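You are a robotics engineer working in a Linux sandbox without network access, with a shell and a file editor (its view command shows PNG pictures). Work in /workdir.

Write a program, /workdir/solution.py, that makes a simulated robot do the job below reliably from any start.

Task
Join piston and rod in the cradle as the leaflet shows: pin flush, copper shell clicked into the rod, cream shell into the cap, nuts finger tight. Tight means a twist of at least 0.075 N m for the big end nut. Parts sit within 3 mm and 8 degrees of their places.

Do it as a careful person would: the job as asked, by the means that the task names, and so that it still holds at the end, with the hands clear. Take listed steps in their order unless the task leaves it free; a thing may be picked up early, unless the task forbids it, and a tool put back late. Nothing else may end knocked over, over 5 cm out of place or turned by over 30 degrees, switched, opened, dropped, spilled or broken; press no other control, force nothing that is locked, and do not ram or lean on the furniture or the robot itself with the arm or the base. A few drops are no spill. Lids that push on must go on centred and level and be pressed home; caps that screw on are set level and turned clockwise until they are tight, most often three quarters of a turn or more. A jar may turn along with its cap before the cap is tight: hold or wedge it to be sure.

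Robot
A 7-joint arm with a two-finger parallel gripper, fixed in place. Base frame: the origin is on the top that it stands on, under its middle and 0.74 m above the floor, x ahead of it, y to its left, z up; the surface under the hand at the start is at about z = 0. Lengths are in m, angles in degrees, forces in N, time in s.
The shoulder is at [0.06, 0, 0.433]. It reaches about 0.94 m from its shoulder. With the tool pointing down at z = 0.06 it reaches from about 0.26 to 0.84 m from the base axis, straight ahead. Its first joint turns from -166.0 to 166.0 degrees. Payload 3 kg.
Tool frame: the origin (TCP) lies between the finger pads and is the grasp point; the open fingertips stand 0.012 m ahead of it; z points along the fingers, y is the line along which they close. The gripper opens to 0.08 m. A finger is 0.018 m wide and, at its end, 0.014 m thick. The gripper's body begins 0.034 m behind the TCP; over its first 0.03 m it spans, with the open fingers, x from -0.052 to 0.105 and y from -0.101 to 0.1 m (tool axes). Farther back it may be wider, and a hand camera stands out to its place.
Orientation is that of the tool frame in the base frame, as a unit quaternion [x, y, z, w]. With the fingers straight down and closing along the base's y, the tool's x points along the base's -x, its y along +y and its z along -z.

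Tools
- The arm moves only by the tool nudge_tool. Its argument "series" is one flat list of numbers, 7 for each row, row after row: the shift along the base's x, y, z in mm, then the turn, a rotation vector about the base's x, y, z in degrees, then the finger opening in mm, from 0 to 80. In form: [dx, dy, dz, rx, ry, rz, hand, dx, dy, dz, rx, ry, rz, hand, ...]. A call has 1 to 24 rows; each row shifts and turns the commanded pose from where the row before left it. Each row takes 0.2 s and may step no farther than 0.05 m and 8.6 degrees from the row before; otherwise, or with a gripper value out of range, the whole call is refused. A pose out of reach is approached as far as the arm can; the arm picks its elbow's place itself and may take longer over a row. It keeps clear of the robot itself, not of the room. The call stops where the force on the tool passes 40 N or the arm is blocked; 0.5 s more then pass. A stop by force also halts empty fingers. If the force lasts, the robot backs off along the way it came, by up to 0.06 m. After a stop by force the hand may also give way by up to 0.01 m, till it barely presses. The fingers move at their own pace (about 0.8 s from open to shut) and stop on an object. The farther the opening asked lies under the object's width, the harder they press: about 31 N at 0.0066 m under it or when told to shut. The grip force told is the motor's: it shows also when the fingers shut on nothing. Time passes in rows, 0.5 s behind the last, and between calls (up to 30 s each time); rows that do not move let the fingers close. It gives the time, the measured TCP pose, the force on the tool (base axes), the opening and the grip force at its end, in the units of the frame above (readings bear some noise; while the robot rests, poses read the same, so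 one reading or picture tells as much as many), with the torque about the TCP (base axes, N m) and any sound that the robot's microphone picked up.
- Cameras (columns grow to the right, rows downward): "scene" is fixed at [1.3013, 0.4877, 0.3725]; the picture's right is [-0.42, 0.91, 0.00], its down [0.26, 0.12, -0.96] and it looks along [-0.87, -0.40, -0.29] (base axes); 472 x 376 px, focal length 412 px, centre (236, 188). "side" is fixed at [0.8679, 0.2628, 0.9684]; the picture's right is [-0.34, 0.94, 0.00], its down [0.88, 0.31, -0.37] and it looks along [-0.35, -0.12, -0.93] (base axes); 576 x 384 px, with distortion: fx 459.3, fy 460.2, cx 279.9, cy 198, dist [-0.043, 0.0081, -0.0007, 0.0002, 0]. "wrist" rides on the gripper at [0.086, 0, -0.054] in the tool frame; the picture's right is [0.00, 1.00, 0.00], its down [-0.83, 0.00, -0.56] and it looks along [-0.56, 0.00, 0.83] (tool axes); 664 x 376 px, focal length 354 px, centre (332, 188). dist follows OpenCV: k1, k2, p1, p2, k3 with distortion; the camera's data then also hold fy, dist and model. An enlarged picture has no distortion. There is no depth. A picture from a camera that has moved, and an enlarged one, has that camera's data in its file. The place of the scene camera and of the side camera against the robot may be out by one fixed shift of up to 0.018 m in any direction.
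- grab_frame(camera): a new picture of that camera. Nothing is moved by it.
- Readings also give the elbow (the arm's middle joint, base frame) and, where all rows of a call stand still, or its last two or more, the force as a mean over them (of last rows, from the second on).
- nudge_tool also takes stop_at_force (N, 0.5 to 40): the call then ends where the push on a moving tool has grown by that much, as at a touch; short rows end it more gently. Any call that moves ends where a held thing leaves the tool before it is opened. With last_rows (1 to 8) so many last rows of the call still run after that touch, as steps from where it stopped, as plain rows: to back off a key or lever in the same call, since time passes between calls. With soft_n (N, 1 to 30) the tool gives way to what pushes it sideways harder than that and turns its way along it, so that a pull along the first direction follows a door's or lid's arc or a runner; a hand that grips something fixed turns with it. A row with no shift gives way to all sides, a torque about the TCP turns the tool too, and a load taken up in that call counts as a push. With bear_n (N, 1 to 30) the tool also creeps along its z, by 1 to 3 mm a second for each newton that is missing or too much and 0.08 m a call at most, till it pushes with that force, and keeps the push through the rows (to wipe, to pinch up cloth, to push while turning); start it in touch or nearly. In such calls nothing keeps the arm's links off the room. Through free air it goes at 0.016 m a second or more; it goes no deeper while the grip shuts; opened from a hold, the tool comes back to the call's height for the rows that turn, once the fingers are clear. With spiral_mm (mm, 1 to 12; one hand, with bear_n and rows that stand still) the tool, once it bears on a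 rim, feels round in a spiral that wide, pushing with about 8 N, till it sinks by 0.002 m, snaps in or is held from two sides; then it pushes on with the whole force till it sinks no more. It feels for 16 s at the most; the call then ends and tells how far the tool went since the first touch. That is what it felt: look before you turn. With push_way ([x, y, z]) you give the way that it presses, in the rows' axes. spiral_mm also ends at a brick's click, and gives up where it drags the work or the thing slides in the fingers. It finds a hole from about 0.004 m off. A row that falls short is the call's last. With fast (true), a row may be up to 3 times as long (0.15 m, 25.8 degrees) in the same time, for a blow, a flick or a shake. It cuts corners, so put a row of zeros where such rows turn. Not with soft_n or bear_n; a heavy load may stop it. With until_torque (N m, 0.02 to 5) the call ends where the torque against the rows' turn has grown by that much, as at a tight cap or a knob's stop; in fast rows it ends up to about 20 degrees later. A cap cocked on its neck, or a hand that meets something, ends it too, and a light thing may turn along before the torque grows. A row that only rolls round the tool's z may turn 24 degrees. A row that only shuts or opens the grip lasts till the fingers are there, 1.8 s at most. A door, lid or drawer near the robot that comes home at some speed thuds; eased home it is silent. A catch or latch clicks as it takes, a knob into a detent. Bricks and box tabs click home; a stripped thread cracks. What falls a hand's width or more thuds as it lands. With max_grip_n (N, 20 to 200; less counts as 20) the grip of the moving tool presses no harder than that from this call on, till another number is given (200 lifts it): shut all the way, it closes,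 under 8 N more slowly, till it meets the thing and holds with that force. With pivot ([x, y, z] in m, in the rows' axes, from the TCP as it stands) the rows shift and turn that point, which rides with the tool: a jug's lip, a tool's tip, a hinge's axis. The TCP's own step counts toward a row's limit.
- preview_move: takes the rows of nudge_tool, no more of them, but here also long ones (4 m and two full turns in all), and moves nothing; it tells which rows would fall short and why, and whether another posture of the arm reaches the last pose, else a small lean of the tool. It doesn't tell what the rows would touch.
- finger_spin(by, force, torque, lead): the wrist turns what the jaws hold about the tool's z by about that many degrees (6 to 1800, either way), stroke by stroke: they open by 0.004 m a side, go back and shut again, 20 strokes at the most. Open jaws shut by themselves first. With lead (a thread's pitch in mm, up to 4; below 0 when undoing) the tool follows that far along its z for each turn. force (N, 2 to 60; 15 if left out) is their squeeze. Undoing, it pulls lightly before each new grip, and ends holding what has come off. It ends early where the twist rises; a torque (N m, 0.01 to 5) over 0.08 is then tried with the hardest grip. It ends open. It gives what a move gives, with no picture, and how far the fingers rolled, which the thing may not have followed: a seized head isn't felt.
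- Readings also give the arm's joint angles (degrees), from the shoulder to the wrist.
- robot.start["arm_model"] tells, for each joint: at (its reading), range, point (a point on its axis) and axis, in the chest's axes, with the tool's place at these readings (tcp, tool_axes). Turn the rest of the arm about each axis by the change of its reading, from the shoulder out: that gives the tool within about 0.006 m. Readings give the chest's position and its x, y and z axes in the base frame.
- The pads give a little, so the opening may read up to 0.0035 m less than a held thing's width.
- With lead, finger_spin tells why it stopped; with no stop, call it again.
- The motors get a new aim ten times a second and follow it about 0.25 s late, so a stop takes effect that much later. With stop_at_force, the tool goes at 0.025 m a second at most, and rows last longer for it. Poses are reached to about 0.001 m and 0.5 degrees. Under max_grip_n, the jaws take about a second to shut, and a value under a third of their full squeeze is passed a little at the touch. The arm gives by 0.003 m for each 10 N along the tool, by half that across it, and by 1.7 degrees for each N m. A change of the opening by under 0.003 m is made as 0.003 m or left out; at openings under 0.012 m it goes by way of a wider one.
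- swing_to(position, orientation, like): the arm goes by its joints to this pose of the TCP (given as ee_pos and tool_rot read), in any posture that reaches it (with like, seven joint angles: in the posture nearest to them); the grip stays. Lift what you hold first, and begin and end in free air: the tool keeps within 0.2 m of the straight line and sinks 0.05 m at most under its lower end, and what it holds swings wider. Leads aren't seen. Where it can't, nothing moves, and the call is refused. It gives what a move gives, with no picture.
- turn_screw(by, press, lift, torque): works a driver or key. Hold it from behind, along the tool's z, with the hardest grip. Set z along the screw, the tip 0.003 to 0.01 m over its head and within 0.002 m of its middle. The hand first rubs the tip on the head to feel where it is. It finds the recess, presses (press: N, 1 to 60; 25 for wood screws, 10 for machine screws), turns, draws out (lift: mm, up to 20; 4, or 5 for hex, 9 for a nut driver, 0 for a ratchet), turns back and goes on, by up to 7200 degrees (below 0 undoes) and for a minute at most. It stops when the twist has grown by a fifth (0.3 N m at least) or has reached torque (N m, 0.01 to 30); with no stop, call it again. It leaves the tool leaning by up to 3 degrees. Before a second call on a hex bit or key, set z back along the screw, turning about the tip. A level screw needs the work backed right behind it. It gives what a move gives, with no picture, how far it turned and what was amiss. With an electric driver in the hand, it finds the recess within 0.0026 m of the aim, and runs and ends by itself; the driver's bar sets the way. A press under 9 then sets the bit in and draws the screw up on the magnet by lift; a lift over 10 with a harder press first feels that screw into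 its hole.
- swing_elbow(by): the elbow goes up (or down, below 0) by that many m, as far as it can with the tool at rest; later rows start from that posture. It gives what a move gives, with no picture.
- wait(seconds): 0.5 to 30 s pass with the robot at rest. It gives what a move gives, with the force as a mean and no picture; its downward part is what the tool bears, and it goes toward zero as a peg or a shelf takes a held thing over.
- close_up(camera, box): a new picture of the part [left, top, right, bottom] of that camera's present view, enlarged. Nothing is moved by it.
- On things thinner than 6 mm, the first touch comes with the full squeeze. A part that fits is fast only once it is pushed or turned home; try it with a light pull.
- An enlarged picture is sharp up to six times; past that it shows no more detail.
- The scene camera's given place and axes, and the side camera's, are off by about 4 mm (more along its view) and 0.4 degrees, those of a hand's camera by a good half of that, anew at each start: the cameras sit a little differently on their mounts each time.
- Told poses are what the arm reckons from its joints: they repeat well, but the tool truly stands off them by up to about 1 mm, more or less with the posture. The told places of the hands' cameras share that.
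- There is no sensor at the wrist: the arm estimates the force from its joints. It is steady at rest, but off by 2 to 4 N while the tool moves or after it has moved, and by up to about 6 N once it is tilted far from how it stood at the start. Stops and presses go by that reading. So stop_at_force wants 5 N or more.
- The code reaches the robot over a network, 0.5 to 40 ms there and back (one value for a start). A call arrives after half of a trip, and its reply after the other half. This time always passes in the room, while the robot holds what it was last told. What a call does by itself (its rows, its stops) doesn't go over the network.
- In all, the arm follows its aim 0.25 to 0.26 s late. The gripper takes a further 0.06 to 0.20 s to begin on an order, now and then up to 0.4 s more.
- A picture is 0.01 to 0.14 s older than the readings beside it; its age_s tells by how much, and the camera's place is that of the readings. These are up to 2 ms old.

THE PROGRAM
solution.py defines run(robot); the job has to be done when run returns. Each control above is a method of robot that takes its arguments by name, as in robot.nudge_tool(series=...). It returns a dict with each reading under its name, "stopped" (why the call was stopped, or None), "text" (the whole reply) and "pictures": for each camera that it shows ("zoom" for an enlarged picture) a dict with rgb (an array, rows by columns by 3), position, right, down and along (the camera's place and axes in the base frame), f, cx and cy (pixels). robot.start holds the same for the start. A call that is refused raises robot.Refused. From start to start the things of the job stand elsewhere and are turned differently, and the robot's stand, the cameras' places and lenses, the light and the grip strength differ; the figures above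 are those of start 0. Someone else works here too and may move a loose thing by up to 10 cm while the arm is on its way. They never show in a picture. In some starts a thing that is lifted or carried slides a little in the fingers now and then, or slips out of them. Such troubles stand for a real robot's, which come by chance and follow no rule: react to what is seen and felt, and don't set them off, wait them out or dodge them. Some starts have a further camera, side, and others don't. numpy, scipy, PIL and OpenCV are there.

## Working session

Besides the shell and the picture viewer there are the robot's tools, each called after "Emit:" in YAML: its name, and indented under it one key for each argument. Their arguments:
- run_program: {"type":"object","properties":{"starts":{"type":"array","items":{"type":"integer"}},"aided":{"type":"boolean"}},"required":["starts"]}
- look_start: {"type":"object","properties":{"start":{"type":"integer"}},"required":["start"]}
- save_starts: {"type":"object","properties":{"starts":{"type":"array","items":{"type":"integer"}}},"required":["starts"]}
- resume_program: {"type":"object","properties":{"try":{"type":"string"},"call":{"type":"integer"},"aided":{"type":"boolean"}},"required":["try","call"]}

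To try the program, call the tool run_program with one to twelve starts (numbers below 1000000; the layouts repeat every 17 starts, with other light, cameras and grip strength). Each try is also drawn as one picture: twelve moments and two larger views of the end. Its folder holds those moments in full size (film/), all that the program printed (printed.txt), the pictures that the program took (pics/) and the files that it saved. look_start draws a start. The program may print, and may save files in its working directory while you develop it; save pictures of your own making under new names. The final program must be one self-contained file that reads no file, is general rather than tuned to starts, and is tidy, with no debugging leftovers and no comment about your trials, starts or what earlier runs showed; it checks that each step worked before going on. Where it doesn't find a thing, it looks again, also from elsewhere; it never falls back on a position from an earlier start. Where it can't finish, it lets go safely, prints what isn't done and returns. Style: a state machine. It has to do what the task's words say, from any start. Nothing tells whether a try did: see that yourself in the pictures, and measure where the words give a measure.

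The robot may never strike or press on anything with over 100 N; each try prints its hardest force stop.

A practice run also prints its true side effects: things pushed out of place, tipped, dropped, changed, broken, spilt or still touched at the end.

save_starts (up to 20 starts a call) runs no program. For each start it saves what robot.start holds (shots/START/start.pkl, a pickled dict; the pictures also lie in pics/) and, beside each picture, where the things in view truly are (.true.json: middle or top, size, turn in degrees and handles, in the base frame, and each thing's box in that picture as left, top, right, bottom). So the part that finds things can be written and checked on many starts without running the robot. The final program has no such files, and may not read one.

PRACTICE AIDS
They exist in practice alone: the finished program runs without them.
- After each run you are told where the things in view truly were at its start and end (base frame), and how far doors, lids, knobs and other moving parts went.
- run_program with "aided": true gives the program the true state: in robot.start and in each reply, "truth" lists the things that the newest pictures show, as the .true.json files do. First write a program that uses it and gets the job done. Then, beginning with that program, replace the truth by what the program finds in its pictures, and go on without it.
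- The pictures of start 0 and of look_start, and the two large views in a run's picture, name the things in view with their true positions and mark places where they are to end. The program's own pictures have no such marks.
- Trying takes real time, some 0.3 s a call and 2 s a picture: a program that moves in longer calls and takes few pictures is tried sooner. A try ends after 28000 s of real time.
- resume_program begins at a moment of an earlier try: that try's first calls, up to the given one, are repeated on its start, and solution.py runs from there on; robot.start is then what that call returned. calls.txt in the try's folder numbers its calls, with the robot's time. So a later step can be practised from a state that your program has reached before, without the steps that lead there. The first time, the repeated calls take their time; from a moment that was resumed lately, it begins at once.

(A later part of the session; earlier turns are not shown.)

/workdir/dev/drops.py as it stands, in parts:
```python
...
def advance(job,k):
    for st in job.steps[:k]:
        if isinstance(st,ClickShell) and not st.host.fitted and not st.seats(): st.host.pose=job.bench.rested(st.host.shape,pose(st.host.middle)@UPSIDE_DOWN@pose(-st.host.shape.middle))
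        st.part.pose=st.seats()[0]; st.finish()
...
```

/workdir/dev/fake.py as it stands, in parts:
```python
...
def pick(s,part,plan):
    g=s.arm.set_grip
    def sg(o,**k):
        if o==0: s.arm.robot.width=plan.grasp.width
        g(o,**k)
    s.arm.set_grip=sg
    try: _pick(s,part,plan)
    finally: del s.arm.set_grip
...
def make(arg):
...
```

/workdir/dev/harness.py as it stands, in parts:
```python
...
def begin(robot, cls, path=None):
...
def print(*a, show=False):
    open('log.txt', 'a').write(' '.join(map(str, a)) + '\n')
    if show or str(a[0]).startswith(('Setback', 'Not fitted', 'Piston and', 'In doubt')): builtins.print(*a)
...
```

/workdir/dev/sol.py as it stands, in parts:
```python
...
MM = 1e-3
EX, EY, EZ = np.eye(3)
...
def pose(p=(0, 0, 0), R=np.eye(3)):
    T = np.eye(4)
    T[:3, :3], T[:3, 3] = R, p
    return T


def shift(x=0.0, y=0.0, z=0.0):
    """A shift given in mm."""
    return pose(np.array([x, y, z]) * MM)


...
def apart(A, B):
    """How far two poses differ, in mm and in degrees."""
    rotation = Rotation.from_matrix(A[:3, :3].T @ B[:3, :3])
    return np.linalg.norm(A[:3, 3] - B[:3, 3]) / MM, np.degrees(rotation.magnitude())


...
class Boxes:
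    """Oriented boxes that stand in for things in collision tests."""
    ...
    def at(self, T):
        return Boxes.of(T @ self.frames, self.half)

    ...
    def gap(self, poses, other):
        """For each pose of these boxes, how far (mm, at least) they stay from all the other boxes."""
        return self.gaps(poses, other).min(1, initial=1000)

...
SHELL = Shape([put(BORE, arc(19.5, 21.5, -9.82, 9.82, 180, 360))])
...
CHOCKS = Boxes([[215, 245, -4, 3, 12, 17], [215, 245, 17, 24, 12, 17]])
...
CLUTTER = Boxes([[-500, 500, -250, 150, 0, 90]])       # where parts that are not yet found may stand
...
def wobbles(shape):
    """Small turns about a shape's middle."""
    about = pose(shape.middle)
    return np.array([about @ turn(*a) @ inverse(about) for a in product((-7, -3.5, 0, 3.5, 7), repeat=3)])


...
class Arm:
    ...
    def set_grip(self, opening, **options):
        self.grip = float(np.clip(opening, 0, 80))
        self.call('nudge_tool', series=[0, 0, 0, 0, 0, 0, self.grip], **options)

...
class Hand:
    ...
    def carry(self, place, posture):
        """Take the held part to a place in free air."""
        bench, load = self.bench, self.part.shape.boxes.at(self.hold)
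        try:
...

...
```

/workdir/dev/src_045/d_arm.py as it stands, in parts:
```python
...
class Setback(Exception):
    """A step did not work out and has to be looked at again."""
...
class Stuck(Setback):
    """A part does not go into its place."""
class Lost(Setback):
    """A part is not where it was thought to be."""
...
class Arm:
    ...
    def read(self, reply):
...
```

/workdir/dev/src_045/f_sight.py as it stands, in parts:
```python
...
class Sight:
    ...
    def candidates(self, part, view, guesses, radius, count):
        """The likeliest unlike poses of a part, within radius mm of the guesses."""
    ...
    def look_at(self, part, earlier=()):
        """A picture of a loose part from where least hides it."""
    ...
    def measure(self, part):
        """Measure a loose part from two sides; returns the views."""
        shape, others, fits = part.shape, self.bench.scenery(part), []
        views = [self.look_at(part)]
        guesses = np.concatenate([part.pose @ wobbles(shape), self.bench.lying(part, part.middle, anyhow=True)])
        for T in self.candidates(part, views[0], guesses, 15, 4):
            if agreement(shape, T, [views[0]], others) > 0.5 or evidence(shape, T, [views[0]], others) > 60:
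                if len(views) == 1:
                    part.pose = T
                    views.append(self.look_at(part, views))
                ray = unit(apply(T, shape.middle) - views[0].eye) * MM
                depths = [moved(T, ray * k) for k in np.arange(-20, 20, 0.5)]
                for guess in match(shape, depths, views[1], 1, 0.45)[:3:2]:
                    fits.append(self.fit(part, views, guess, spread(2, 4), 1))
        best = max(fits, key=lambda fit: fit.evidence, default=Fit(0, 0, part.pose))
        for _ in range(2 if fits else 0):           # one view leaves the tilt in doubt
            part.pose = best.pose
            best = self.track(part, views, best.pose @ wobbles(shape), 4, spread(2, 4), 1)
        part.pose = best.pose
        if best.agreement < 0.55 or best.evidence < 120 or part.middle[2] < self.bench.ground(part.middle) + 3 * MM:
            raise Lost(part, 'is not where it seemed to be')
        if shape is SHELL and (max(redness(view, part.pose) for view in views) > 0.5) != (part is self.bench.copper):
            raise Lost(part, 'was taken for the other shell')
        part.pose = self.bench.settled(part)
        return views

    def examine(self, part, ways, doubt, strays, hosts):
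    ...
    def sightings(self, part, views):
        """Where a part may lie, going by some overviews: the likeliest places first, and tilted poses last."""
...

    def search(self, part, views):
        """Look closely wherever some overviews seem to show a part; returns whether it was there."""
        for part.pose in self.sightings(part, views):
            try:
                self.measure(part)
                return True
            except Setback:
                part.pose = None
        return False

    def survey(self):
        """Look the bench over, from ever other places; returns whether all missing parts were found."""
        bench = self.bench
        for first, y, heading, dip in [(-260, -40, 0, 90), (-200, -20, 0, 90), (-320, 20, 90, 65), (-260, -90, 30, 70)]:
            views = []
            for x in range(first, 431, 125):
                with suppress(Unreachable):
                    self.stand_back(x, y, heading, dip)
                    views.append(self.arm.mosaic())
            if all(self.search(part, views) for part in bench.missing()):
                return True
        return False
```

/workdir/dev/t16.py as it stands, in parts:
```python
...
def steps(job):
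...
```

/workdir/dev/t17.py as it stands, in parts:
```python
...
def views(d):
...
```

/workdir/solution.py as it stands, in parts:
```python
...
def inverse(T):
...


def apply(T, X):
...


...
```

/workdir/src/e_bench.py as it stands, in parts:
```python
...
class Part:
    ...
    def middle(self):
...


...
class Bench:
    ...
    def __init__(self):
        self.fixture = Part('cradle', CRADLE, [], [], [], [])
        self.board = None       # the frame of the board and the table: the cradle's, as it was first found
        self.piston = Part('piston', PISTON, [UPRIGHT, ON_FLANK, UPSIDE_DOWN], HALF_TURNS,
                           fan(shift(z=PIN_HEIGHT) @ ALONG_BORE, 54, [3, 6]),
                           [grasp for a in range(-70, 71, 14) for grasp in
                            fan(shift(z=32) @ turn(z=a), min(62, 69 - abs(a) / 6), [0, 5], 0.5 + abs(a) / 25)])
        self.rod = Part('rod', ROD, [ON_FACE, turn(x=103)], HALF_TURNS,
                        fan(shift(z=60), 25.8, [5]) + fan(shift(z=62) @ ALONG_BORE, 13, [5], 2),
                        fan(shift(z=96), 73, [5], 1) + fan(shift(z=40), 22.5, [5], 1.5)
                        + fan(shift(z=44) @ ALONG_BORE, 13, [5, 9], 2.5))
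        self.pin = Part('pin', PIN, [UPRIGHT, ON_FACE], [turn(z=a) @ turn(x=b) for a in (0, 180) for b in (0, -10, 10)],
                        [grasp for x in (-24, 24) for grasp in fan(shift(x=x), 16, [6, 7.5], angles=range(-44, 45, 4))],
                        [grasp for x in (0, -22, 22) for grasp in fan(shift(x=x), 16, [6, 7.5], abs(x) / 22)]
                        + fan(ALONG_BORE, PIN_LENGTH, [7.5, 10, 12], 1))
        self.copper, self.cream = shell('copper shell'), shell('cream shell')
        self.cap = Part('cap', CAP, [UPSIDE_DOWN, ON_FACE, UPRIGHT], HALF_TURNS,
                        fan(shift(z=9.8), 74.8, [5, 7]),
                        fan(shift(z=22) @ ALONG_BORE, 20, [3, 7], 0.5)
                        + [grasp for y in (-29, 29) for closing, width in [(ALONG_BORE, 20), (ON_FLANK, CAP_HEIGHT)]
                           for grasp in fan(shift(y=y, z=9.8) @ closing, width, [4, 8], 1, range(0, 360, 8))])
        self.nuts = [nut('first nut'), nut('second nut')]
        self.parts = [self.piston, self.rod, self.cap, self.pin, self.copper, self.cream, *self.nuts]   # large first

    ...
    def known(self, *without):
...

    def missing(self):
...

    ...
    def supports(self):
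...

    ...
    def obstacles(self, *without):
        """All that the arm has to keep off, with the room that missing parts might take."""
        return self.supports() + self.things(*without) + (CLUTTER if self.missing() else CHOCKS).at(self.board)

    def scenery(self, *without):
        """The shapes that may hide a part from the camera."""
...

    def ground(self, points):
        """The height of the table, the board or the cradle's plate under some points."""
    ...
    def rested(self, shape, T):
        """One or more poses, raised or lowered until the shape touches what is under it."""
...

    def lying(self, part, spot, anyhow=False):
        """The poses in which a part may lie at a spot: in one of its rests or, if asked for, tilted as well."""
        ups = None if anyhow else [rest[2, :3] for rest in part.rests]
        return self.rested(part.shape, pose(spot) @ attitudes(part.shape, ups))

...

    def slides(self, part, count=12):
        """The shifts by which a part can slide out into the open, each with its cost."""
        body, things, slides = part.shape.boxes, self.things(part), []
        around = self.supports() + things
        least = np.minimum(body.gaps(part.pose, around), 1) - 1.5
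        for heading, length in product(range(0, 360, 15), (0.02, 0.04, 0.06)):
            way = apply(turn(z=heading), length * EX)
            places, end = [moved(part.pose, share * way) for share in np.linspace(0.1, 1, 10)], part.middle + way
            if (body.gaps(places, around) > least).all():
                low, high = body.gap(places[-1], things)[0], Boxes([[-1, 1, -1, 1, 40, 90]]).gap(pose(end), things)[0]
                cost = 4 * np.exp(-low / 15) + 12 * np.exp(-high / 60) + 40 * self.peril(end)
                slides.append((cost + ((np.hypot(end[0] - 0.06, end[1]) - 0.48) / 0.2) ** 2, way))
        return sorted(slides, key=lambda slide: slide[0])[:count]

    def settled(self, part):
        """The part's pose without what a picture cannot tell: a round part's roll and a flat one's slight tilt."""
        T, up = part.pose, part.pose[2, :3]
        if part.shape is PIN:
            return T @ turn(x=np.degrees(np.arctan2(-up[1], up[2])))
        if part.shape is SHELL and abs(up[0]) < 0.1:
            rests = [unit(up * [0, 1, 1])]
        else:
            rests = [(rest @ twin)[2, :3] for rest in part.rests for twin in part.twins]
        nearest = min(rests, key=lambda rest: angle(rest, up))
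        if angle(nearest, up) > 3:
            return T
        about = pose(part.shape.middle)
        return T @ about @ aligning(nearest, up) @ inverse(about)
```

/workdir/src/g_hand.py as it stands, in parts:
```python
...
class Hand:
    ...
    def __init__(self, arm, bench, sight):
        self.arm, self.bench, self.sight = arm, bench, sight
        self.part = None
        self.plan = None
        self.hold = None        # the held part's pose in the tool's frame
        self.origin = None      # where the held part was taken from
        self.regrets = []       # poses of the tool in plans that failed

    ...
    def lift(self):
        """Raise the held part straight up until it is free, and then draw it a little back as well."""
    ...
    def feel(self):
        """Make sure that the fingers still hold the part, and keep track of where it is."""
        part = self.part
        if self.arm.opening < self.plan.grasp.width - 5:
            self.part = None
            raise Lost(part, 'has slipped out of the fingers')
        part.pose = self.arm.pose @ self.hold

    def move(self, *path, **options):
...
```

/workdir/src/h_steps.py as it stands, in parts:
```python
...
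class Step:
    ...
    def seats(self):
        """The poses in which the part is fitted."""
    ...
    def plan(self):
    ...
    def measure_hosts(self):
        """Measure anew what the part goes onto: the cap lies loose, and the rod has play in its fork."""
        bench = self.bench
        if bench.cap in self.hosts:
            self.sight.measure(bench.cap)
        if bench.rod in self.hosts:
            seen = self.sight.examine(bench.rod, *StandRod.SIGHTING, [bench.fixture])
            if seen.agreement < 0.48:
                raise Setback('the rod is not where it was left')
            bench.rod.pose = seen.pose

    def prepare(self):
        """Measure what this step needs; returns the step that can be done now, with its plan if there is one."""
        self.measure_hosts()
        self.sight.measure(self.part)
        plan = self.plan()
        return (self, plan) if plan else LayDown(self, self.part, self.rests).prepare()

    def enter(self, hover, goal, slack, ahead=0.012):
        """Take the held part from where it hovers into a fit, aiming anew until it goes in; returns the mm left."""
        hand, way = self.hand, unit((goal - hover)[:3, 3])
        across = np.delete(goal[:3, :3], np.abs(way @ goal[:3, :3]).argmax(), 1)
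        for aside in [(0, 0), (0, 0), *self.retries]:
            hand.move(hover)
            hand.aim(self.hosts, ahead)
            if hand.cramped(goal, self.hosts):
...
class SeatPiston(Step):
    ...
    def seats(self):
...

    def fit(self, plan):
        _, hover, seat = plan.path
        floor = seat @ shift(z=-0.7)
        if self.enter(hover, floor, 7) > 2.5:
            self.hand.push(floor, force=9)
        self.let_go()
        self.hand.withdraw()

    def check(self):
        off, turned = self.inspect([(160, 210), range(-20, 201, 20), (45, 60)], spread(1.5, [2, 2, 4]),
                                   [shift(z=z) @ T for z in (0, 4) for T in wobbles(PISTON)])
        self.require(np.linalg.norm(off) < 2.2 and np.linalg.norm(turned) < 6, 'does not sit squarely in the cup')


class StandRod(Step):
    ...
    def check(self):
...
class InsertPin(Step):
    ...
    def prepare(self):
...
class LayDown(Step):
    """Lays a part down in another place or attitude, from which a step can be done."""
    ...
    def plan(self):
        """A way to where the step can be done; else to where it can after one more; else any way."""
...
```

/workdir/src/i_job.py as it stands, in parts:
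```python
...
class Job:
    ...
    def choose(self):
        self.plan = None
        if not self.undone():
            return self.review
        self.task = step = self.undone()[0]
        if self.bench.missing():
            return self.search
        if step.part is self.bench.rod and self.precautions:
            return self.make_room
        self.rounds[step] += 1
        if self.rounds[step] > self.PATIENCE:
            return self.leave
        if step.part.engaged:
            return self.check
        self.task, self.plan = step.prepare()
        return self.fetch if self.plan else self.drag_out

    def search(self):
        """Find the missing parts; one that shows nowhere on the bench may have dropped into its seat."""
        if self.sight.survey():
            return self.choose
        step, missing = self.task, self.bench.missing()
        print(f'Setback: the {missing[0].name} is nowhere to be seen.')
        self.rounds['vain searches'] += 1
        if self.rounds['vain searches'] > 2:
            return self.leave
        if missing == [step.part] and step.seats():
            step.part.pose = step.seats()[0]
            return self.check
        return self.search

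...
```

```bash
cd /workdir && cp dev/src_045/g_hand.py dev/src_045/h_steps.py dev/src_045/i_job.py src/ && python3 - <<'EOF'
import re
def sub(f, a, b):
    s = open(f).read(); assert s.count(a) == 1, (f, a, s.count(a)); open(f, 'w').write(s.replace(a, b))
s = open('src/e_bench.py').read()
i, j = s.index('    def slides('), s.index('    def settled(')
s = s[:i] + '''    def perches(self, part, fall, count=8):
        """The poses in which a part that fell from some pose may be caught on top of things, the nearest first."""
        things, found = self.things(part), []
        for x, y in sorted(product(range(-40, 41, 10), repeat=2), key=lambda aside: np.hypot(*aside)):
            way = np.array([shift(x, y, z) @ fall for z in range(15, -int(fall[2, 3] / MM), -3)])
            blocked = part.shape.boxes.gap(way, things) < -1
            for T in way[:-1][blocked[1:] > blocked[:-1]]:
                if self.lift(part.shape, T) > 6 * MM and all(apart(T, other)[0] > 19 for other in found):
                    found.append(T)
        return found[:count]

    def buried(self, part):
        """Whether the middle of a part lies deep inside one that is fitted."""
        fitted = sum((other.shape.boxes.at(other.pose) for other in self.known(part) if other.fitted), Boxes())
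        return Boxes([0] * 6).gap(pose(part.middle), fitted)[0] < -4

''' + s[j:]
open('src/e_bench.py', 'w').write(s)
sub('src/e_bench.py', '''    def lying(self, part, spot, anyhow=False):''', '''    def lift(self, shape, T):
        """How high a shape is over the ground."""
        return (T - self.rested(shape, T))[2, 3]

    def lying(self, part, spot, anyhow=False):''')
sub('src/e_bench.py', '''first found
''', '''first found
        self.suspects = Boxes()     # where a part that is being looked for may stand
''')
sub('src/e_bench.py', '''        self.board = None       # the frame''', '''        self.board = None           # the frame''')
sub('src/e_bench.py', '''        return self.supports() + self.things(*without) + (CLUTTER if self.missing() else CHOCKS).at(self.board)''',
'''        unknown = (CLUTTER if self.missing() else CHOCKS).at(self.board) + self.suspects
        return self.supports() + self.things(*without) + unknown''')
sub('src/f_sight.py', '''        guesses = np.concatenate([part.pose @ wobbles(shape), self.bench.lying(part, part.middle, anyhow=True)])
        for T in self.candidates(part, views[0], guesses, 15, 4):''',
'''        tumbled = pose(EZ * self.bench.lift(shape, part.pose)) @ self.bench.lying(part, part.middle, anyhow=True)
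        for T in self.candidates(part, views[0], np.concatenate([part.pose @ wobbles(shape), tumbled]), 15, 4):''')
sub('src/f_sight.py', '''            raise Lost(part, 'was taken for the other shell')
''', '''            raise Lost(part, 'was taken for the other shell')
        if shape is not SHELL and self.bench.buried(part):
            raise Lost(part, 'was taken for a piece of the work')
''')
sub('src/f_sight.py', '''    def search(self, part, views):
        """Look closely wherever some overviews seem to show a part; returns whether it was there."""
        for part.pose in self.sightings(part, views):''', '''    def search(self, part, places):
        """Look closely at each of the places where a part may be; returns whether it was there."""
        for part.pose in places:''')
sub('src/f_sight.py', '''            if all(self.search(part, views) for part in bench.missing()):''', '''            if all(self.search(part, self.sightings(part, views)) for part in bench.missing()):''')
sub('src/f_sight.py', '''    def survey(self):''', '''    def search_perches(self, part, fall):
        """Look whether a part that fell from some pose has been caught on top of something."""
        bench, perches = self.bench, self.bench.perches(part, fall)
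        bench.suspects = sum((part.shape.boxes.at(T) for T in perches), CLUTTER.at(bench.board))
        self.search(part, perches)
        bench.suspects = Boxes()

    def survey(self):''')
sub('src/g_hand.py', '''        self.regrets = []''', '''        self.dropped = None     # the part that has just slipped out, and its pose then
        self.regrets = []''')
sub('src/g_hand.py', '''        part = self.part
        if self.arm.opening < self.plan.grasp.width - 5:
            self.part = None
            raise Lost(part, 'has slipped out of the fingers')
        part.pose = self.arm.pose @ self.hold
''', '''        part = self.part
        part.pose = self.arm.pose @ self.hold
        if self.arm.opening < self.plan.grasp.width - 5:
            self.part, self.dropped = None, (part, part.pose)
            raise Lost(part, 'has slipped out of the fingers')
''')
sub('src/i_job.py', '''        if self.bench.missing():
            return self.search
''', '''        if self.hand.dropped:
            return self.trace_fall
        if self.bench.missing():
            return self.search
''')
sub('src/i_job.py', '''    def search(self):''', '''    def trace_fall(self):
        dropped, self.hand.dropped = self.hand.dropped, None
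        self.sight.search_perches(*dropped)
        return self.choose

    def search(self):''')
sub('src/h_steps.py', '''    def fit(self, plan):
        _, hover, upright, seat = plan.path
        try:
            self.enter(hover, upright, 2.5)
        except Stuck:
            self.bench.piston.fitted = False        # it may have been turned in its cup
            raise
''', '''    def prepare(self):
        """Lay the rod aside if it has fallen against the piston, and see that the piston has not been turned."""
        rod, piston, aside = self.part, self.bench.piston, LayDown(self, self.part)
        if rod.shape.boxes.gap(rod.pose, piston.shape.boxes.at(piston.pose))[0] < 10 and (plan := aside.plan()):
            return aside, plan
        piston.fitted = False
        SeatPiston(self, piston, [self.bench.fixture]).check()
        piston.fitted = True
        return super().prepare()

    def fit(self, plan):
        _, hover, upright, seat = plan.path
        self.enter(hover, upright, 2.5)
''')
sub('src/h_steps.py', '''np.linalg.norm(off) < 2.2 and np.linalg.norm(turned) < 6''', '''np.linalg.norm(off) < 2.2 and np.linalg.norm(turned) < 4''')
EOF
grep -n "Stuck" src/*.py; sed -n 1,30p src/d_arm.py; grep -h "inspect piston" runs/0[34]*/log.txt | python3 -c "
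import sys,re,numpy as np
r=[list(map(float,re.findall(r'-?\d+\.\d*',l))) for l in sys.stdin]; r=np.array([x for x in r if len(x)==6]); n=np.linalg.norm(r[:,3:],axis=1); print(len(r), np.sort(n)[-25:].round(1)); print(np.sort(np.linalg.norm(r[:,:3],axis=1))[-15:].round(1))"; cat dev/fake.py
```

```text
src/d_arm.py:13:class Stuck(Setback):
src/h_steps.py:77:        raise Stuck(f'the {self.part.name} does not go in')
src/h_steps.py:162:            raise Stuck('the rod does not go into the fork')


# --------------------------------------------------------------------------------------- arm

class Setback(Exception):
    """A step did not work out and has to be looked at again."""


class Unreachable(Setback):
    """The arm has no clear way to a pose."""


class Stuck(Setback):
    """A part does not go into its place."""


class Lost(Setback):
    """A part is not where it was thought to be."""

    def __init__(self, part, how):
        super().__init__(f'the {part.name} {how}')
        self.part = part


class Kinematics:
    """The arm's geometry, for choosing postures before it moves."""
    READY = np.radians([0, 10, 0, 125, 0, 55, -45])
    SWEEP = np.array([1, 1, 1, 1, 0.7, 0.7, 0.3])       # how much room each joint's turn takes

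    def __init__(self, start):
126 [0.9 0.9 0.9 1.  1.  1.  1.  1.  1.1 1.1 1.1 1.1 1.1 1.2 1.2 1.3 1.4 1.4
 1.4 1.6 1.6 1.7 2.  8.1 8.2]
[0.8 0.8 0.8 0.8 0.8 0.8 0.8 0.8 0.9 0.9 0.9 0.9 1.  4.4 5.3]
"""kinematics-only stand-in. usage: fake.py 3 4:7 ... (layout:seed moves a part / drops one)"""
import sys, pickle, time, traceback; sys.path.insert(0,'/workdir/dev')
import sol
from sol import *
import lay
np.set_printoptions(precision=2, suppress=True, linewidth=200)
class Refused(Exception): pass
class Fake:
    Refused=Refused
    def __init__(s,i):
        s.start=pickle.load(open(f'/workdir/shots/{i}/start.pkl','rb')); s.kin=Kinematics(s.start); s.q=np.radians(s.start['joint angles'])
        s.kin.limits=np.radians(s.start['arm_model']['range'])
        s.aim=s.kin.tools([s.q])[0]; s.open=80; s.width=0; s.swings=0; s.spun=0
    def reply(s,stopped=None,text=''):
        T=s.kin.tools([s.q])[0]
        return {'ee_pos':T[:3,3],'tool_rot':Rotation.from_matrix(T[:3,:3]).as_quat(),'joint angles':np.degrees(s.q),'opening':max(s.open,s.width)*MM,'force':[0,0,0],'text':text,'stopped':stopped}
    def nudge_tool(s,series,**o):
        for r in np.reshape(series,(-1,7)):
            s.aim=pose(s.aim[:3,3]+r[:3]*MM,(turn(*r[3:6])@s.aim)[:3,:3]); s.open=r[6]
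            if r[6]>s.width: s.width=0
        q,ok=s.kin.solve(s.aim,s.q,ease=0.0); s.q=q[0]
        return s.reply(None if ok[0] else 'out of reach', 'heard: snap' if o.get('stop_at_force')==5 else '')
    def swing_to(s,position,orientation,like):
        s.aim=pose(position,Rotation.from_quat(orientation).as_matrix()); s.q=s.kin.solve(s.aim,np.radians(like),ease=0)[0][0]; s.swings+=1
        return s.reply()
    def finger_spin(s,by,**o):
        s.width=0; s.open=21; return s.reply('the twist at the wrist rose to the torque asked for')
class Pic:
    def __init__(s,arm): s.pose=s.nominal=arm.pose@arm.mount; s.eye=s.pose[:3,3]; s.tool=arm.pose
Arm.picture=lambda s,*a:Pic(s)
Arm.mosaic=lambda s:Pic(s)
Sight.track=lambda s,part,v,strays,*a,**k:Fit(200,.9,strays[0] if part.engaged and 'nut' in part.name else part.pose)
def measure(s,part):
    v=[s.look_at(part)]; v.append(s.look_at(part,v)); return v
Sight.measure=measure
Sight.follow_cradle=lambda s:None
_pick=Hand.pick
def pick(s,part,plan):
    g=s.arm.set_grip
    def sg(o,**k):
        if o==0: s.arm.robot.width=plan.grasp.width
        g(o,**k)
    s.arm.set_grip=sg
    try: _pick(s,part,plan)
    finally: del s.arm.set_grip
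Hand.pick=pick
def from_truth(job, things):
    b = job.bench; nuts = list(b.nuts)
    names = {'slipper piston': b.piston, 'forged rod': b.rod, 'big end cap': b.cap, 'copper rod shell': b.copper, 'cream cap shell': b.cream, 'bright piston pin': b.pin}
    h = job.sight.heading(b.cradle)
    for t in things:
        p = (nuts.pop() if nuts else None) if t['name'] == 'big end nut' else names.get(t['name'])
        if not p: continue
        R = turn(z=t['yaw']) @ p.rests[0]
        if p is b.rod: R = turn(z=h + (t['yaw'] - h - 83 + 90) % 180 - 90) @ ON_FACE
        if p is b.pin: R = turn(z=h)
        p.pose = pose(t['centre']) @ R @ pose(-p.shape.middle)
    if b.pin.pose is None: b.pin.pose=b.cradle@shift(230,10,20)
def real_layout(job,i):
    """poses as measured in a real run of this layout, if there is one"""
    try: st=pickle.load(open(f'/workdir/dev/layout{i}.pkl','rb'))
    except FileNotFoundError: return False
    job.bench.fixture.pose=st[0]
    for p,T in zip(job.bench.parts,st[1]): p.pose=T
    return True
def displace(job,part,rng,drop):
    b=job.bench; old=part.pose
    for _ in range(500):
        d=rng.uniform(-1,1,2)*(0.25 if drop else 0.1)
        if np.linalg.norm(d)>(0.25 if drop else 0.1): continue
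        R=old[:3,:3]
        if drop: R=(turn(z=rng.uniform(0,360))@part.rests[rng.integers(len(part.rests))])[:3,:3]
        mid=apply(old,part.shape.middle)+[*d,0]
        T=b.rested(part.shape,pose(mid,R)@pose(-part.shape.middle))
        g=b.ground(apply(T,part.shape.hull)); c=apply(inverse(b.cradle),mid)/MM
        if np.ptp(g)<1e-6 and part.shape.boxes.gap(T,b.things(part))[0]>2 and -215<c[1]<140 and abs(c[0])<420 and np.hypot(mid[0]-.06,mid[1])<0.8 and np.hypot(mid[0],mid[1])>0.28:
            part.pose=T; return f"{'drop' if drop else 'move'} {part.name} {c.round()} up{T[2,:3].round(1)}"
    return 'none'
LOG=[]
class Dev(Job):
    def choose(s):
        if s.event and s.undone() and s.undone()[0].part is s.event[0]:
            LOG.append(displace(s,*s.event)); s.event=None
        s.t=time.time(); return super().choose()
    def fetch(s):
        p=s.plan; LOG.append(f"{type(s.task).__name__[:3]}:{s.task.part.name[:3]} c{p.cost:.1f}"+(' skew' if np.any(p.grasp.skew) else '')+(f" {time.time()-s.t:.0f}s" if time.time()-s.t>6 else ''))
        if s.stop and s.stop(s): raise StopIteration
        return super().fetch()
    def drag_out(s):
        p=s.task.part; a=p.middle; t=time.time(); r=super().drag_out(); LOG.append(f"Drag:{p.name[:3]} {(s.bench.cradle[:3,:3].T@(p.middle-a)/MM)[:2].round()} {time.time()-t:.0f}s")
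        if p.shape.boxes.gap(p.pose,s.bench.things(p))[0]>3: p.pose=s.bench.rested(p.shape,p.pose)
        return r
    def recover(s):
        if s.rounds['setbacks']>=4: return s.leave
        return super().recover()
    stop=None
sol.print=lambda *a: LOG.append('\n  !! '+a[0]) if str(a[0]).startswith(('Setback','Not fitted')) else None
def make(arg):
    i,_,seed=arg.partition(':'); i=int(i)
    job=Dev(Fake(i)); b=job.bench; job.event=None
    if not real_layout(job,i):
        x,y,a=lay.CR[i]; b.fixture.pose=pose([x,y,0])@turn(z=a); from_truth(job,lay.things(i))
    job.oriented=True; job.orient=job.choose; b.board=b.cradle
    if seed:
        rng=np.random.default_rng([i,int(seed)]); job.event=(b.parts[int(seed)%8],rng,int(seed)>=100)
    return job
def why(job, tools, opening, touched, without=()):
    b = job.bench
    obs = dict(table=TABLE.at(b.cradle), board=BOARD.at(b.cradle), stand=STAND, **{n: B.at(b.cradle) for n, B in dict(rails=RAILS, chocks=CHOCKS, fixture=FIXTURE, bolts=BOLTS, leaflet=LEAFLET).items()}, **{p.name: p.shape.boxes.at(p.pose) for p in b.known(*without)})
    for T in tools:
        out = [(bn, n, round(float(g), 1)) for bn, body in dict(hand=HAND, wrist=WRIST, fingers=fingers(opening)).items() for n, B in obs.items()
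               if (g := body.gap(T, B)[0]) < 2.5 and not (bn == 'fingers' and (n in [p.name for p in touched] or n in ('table', 'board') and g > -1.5))]
        q,c=job.arm.kinematics.postures(T, b.obstacles(*without))
        print('   ', out, np.degrees(q[0]).round(), c)
def from_state(path, layout=0):
    st=pickle.load(open('/workdir/runs/'+path,'rb')); robot=Fake(layout); robot.start=st['start']; robot.kin=Kinematics(robot.start); robot.kin.limits=np.radians(robot.start['arm_model']['range'])
    job=Dev(robot); job.event=None; job.bench.fixture.pose=job.bench.board=st['cradle']; job.oriented=True; job.orient=job.choose
    for part,(T,f),s in zip(job.bench.parts,st['parts'],st['solids']):
        part.pose,part.fitted=T,f
        if s: part.shape=Shape(s)
    return job
if __name__=='__main__':
    for arg in sys.argv[1:]:
        LOG.clear(); t=time.time(); job=make(arg)
        try: job.run()
        except Exception: LOG.append(traceback.format_exc())
        print(arg,'OK' if not job.undone() else 'FAIL',f'{time.time()-t:.0f}s swings {job.arm.robot.swings} |',' | '.join(LOG),flush=True)
```

```bash
cd /workdir && python3 - <<'EOF'
def sub(f, a, b, n=1):
    s = open(f).read(); assert s.count(a) == n, (f, a, s.count(a)); open(f, 'w').write(s.replace(a, b))
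sub('src/d_arm.py', '''class Stuck(Setback):
    """A part does not go into its place."""


''', '')
sub('src/h_steps.py', 'raise Stuck(', 'raise Setback(', 2)
sub('src/e_bench.py', '''    def lift(self, shape, T):
        """How high a shape is over the ground."""
        return (T - self.rested(shape, T))[2, 3]
''', '''    def elevation(self, shape, T):
        """How high a shape is over the ground."""
        return max((T - self.rested(shape, T))[2, 3], 0)
''')
sub('src/e_bench.py', 'self.lift(part.shape, T)', 'self.elevation(part.shape, T)')
sub('src/f_sight.py', '''        shape, others, fits = part.shape, self.bench.scenery(part), []
        views = [self.look_at(part)]
        tumbled = pose(EZ * self.bench.lift(shape, part.pose)) @ self.bench.lying(part, part.middle, anyhow=True)
''', '''        bench, shape, others, fits = self.bench, part.shape, self.bench.scenery(part), []
        views = [self.look_at(part)]
        tumbled = pose(EZ * bench.elevation(shape, part.pose)) @ bench.lying(part, part.middle, anyhow=True)
''')
sub('src/f_sight.py', "part.middle[2] < self.bench.ground(part.middle) + 3 * MM", "part.middle[2] < bench.ground(part.middle) + 3 * MM")
sub('src/f_sight.py', "(part is self.bench.copper):", "(part is bench.copper):")
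sub('src/f_sight.py', "self.bench.buried(part)", "bench.buried(part)")
sub('src/f_sight.py', "part.pose = self.bench.settled(part)", "part.pose = bench.settled(part)")
EOF
./build.sh && cp dev/final_045.py solution.py && cd dev && sed -n 1,25p drops.py && cat > t_perch.py <<'EOF'
from drops import *
for k in range(8):
    job=make('2'); advance(job,k); st=job.steps[k]; b=job.bench
    for stage in st.approach[:2]:
        fall=st.seats()[0]@stage; t=time.time(); P=b.perches(st.part,fall)
        print(st.part.name, (apply(inverse(b.cradle),apply(fall,st.part.shape.middle))/MM).round(), f'{time.time()-t:.1f}s', [(apply(inverse(b.cradle),apply(T,st.part.shape.middle))/MM).round().astype(int).tolist() for T in P])
EOF
python3 t_perch.py
```

```text
"""usage: drops.py part_step n seed0 : drop the part of that step near its way, plan until the step is done"""
from fake import *
import os; WIDE=os.environ.get('WIDE')
def advance(job,k):
    for st in job.steps[:k]:
        if isinstance(st,ClickShell) and not st.host.fitted and not st.seats(): st.host.pose=job.bench.rested(st.host.shape,pose(st.host.middle)@UPSIDE_DOWN@pose(-st.host.shape.middle))
        st.part.pose=st.seats()[0]; st.finish()
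def drop(job,part,rng):
    b=job.bench; old=part.middle
    for _ in range(2000):
        mid=apply(b.cradle,[rng.uniform(-.33,.33),rng.uniform(-.2,.145),0]) if WIDE else old+rng.uniform(0,0.8)*(b.cradle[:3,3]-old)+[*rng.normal(0,0.05,2),0]
        R=(turn(z=rng.uniform(0,360))@part.rests[rng.integers(len(part.rests))])[:3,:3]
        T=b.rested(part.shape,pose(mid,R)@pose(-part.shape.middle))
        g=b.ground(apply(T,part.shape.hull)); c=apply(inverse(b.cradle),mid)/MM
        if np.ptp(g)<1e-6 and part.shape.boxes.gap(moved(T,EZ*0.002),b.things(part))[0]>0.5 and -225<c[1]<145 and np.hypot(*mid[:2])>0.27:
            part.pose=T; return f"drop {part.name} {c[:2].round()} up{T[2,:3].round(1)}"
def case(k,seed):
    rng=np.random.default_rng([k,seed]); i=int(rng.integers(17)); job=make(str(i)); advance(job,k)
    if k>1: job.precautions=[]
    return job,f'{k}:{seed} L{i} '+drop(job,job.steps[k].part,rng)
if __name__=='__main__':
  for k in map(int,sys.argv[1].split(',')):
    bad=0
    for seed in range(int(sys.argv[3]),int(sys.argv[3])+int(sys.argv[2])):
        LOG.clear(); job,text=case(k,seed); job.steps=job.steps[:k+1]; job.review=job.leave=lambda:None
piston [  0. -35. 100.] 0.4s [[0, -35, 79], [-14, -21, 79], [-14, -49, 79], [14, -21, 79], [14, -49, 79], [-28, -35, 79], [0, -7, 79], [0, -63, 79]]
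piston [ 0. -0. 83.] 0.3s [[0, 0, 77], [-14, 14, 77], [-14, -14, 77], [14, 14, 77], [14, -14, 77], [-28, 0, 77], [0, -28, 77], [28, 0, 77]]
rod [  0. -15. 182.] 0.5s [[0, -15, 167], [0, -1, 131], [-14, -1, 158], [-14, -29, 167], [14, -1, 158], [14, -29, 167], [-28, -15, 167], [0, 13, 167]]
rod [  0.  -3. 161.] 0.4s [[0, -3, 131], [-7, 4, 158], [7, -10, 158], [-14, -17, 167], [14, 11, 167], [-28, -3, 158], [0, 25, 167], [0, -31, 167]]
pin [-75.  -0.  86.] 0.1s [[-61, 0, 62], [-47, 0, 92], [-54, 21, 65], [-54, -21, 65], [-47, 28, 101], [-47, -28, 101], [-33, 14, 101], [-33, -14, 101]]
pin [-58.   0.  71.] 0.1s [[-58, 0, 62], [-51, 21, 65], [-51, -21, 65], [-44, 42, 62], [-44, -42, 62], [-58, 57, 38], [-58, -57, 38]]
copper shell [  0.  17. 209.] 0.3s [[0, 17, 185], [-7, 24, 215], [7, 10, 215], [-14, 31, 185], [-14, 3, 188], [14, 31, 185], [14, 3, 188], [-21, 24, 104]]
copper shell [  0.  15. 191.] 0.2s [[0, 15, 188], [-7, 22, 206], [-14, 29, 185], [-14, 0, 188], [14, 29, 185], [14, 0, 188], [-21, 22, 107], [21, 22, 107]]
cream shell [   9. -128.   76.] 0.1s [[9, -128, 52], [-5, -114, 52], [23, -142, 52], [9, -100, 37], [-19, -100, 52], [37, -100, 37], [37, -156, 52], [-5, -86, 52]]
cream shell [   9. -128.   57.] 0.1s [[9, -128, 54], [-5, -114, 54], [23, -142, 54], [9, -100, 36], [-19, -100, 54], [37, -100, 36], [37, -156, 54], [-5, -86, 54]]
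cap [  0.  22. 251.] 0.7s [[0, 22, 218], [-14, 22, 188], [14, 22, 188], [-21, 29, 107], [-7, 43, 215], [-7, 1, 221], [21, 29, 107], [-21, 43, 182]]
cap [  0.  19. 223.] 0.7s [[0, 19, 220], [-14, 19, 190], [14, 19, 190], [-21, 26, 109], [-7, 40, 217], [-7, -3, 223], [21, 26, 109], [-21, 40, 181]]
first nut [  0.  50. 233.] 0.3s [[0, 50, 209], [-7, 57, 173], [-7, 42, 62], [0, 35, 101], [-14, 35, 209], [14, 64, 173], [14, 35, 209], [-21, 42, 176]]
first nut [  0.  47. 212.] 0.4s [[0, 47, 209], [-7, 40, 62], [0, 61, 173], [0, 33, 101], [-14, 33, 209], [14, 33, 209], [-21, 54, 173], [21, 54, 173]]
second nut [  0.  -9. 240.] 0.4s [[0, -9, 216], [-7, -16, 105], [0, -23, 156], [14, -9, 93], [-14, 5, 213], [-14, 5, 93], [-14, -23, 216], [14, 5, 213]]
second nut [  0. -12. 219.] 0.4s [[0, -12, 216], [0, -12, 141], [-7, -19, 99], [14, -12, 93], [-14, 3, 213], [-14, 3, 93], [-14, -26, 216], [14, 3, 213]]
```

```bash
cd /workdir && sed -i 's/def perches(self, part, fall, count=8)/def perches(self, part, fall, count=12)/' src/e_bench.py && cat > dev/r_drop.py <<'EOF'

# practice: let parts go on purpose over the cradle and recover
MAX_SETBACKS = 30
class Dropper(Dev):
    def fetch(self):
        task = self.task; key = ('drops', task.part.name)
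        if isinstance(task, LayDown) or self.rounds[key] >= DROPS.get(task.part.name, 0): return super().fetch()
        self.rounds[key] += 1
        self.hand.pick(task.part, self.plan); self.hand.carry(self.plan.path[0], self.plan.place_posture)
        self.arm.set_grip(self.plan.grasp.width + 15); self.hand.part = None; self.hand.dropped = task.part, task.part.pose
        raise Lost(task.part, 'was let go for practice')
    def trace_fall(self):
        part = self.hand.dropped[0]; r = super().trace_fall()
        if part.pose is not None: print('perched', part.name, self.arm.robot.n, (apply(inverse(self.bench.cradle), part.middle) / MM).round(), part.pose[2, :3], show=True)
        return r
DROPS = {'piston': 1, 'rod': 1, 'pin': 1, 'cap': 1, 'copper shell': 1, 'cream shell': 1, 'second nut': 1}
def run(robot):
    try: begin(robot, Dropper).run()
    except Exception: print(traceback.format_exc(), show=True)
EOF
./build.sh && cd dev && timeout 500 python3 fake.py 2 9 && cd .. && ./build.sh dev/harness.py dev/r_drop.py
```

```text
2 OK 62s swings 257 | Sea:pis c3.0 | Sta:rod c3.9 | Ins:pin c3.8 | Cli:cop c2.1 | Cli:cre c0.7 | Lay:cap c6.1 | Fit:cap c2.0 | Run:fir c2.0 | Lay:sec c5.5 | Run:sec c1.9
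9 OK 73s swings 285 | Sea:pis c2.4 | Sta:rod c3.7 | Ins:pin c3.5 | Lay:cop c3.9 | Cli:cop c2.2 | Lay:cre c3.2 | Cli:cre c0.6 | Lay:cap c5.2 | Fit:cap c1.7 | Run:fir c3.6 | Lay:sec c3.0 | Run:sec c2.1
```

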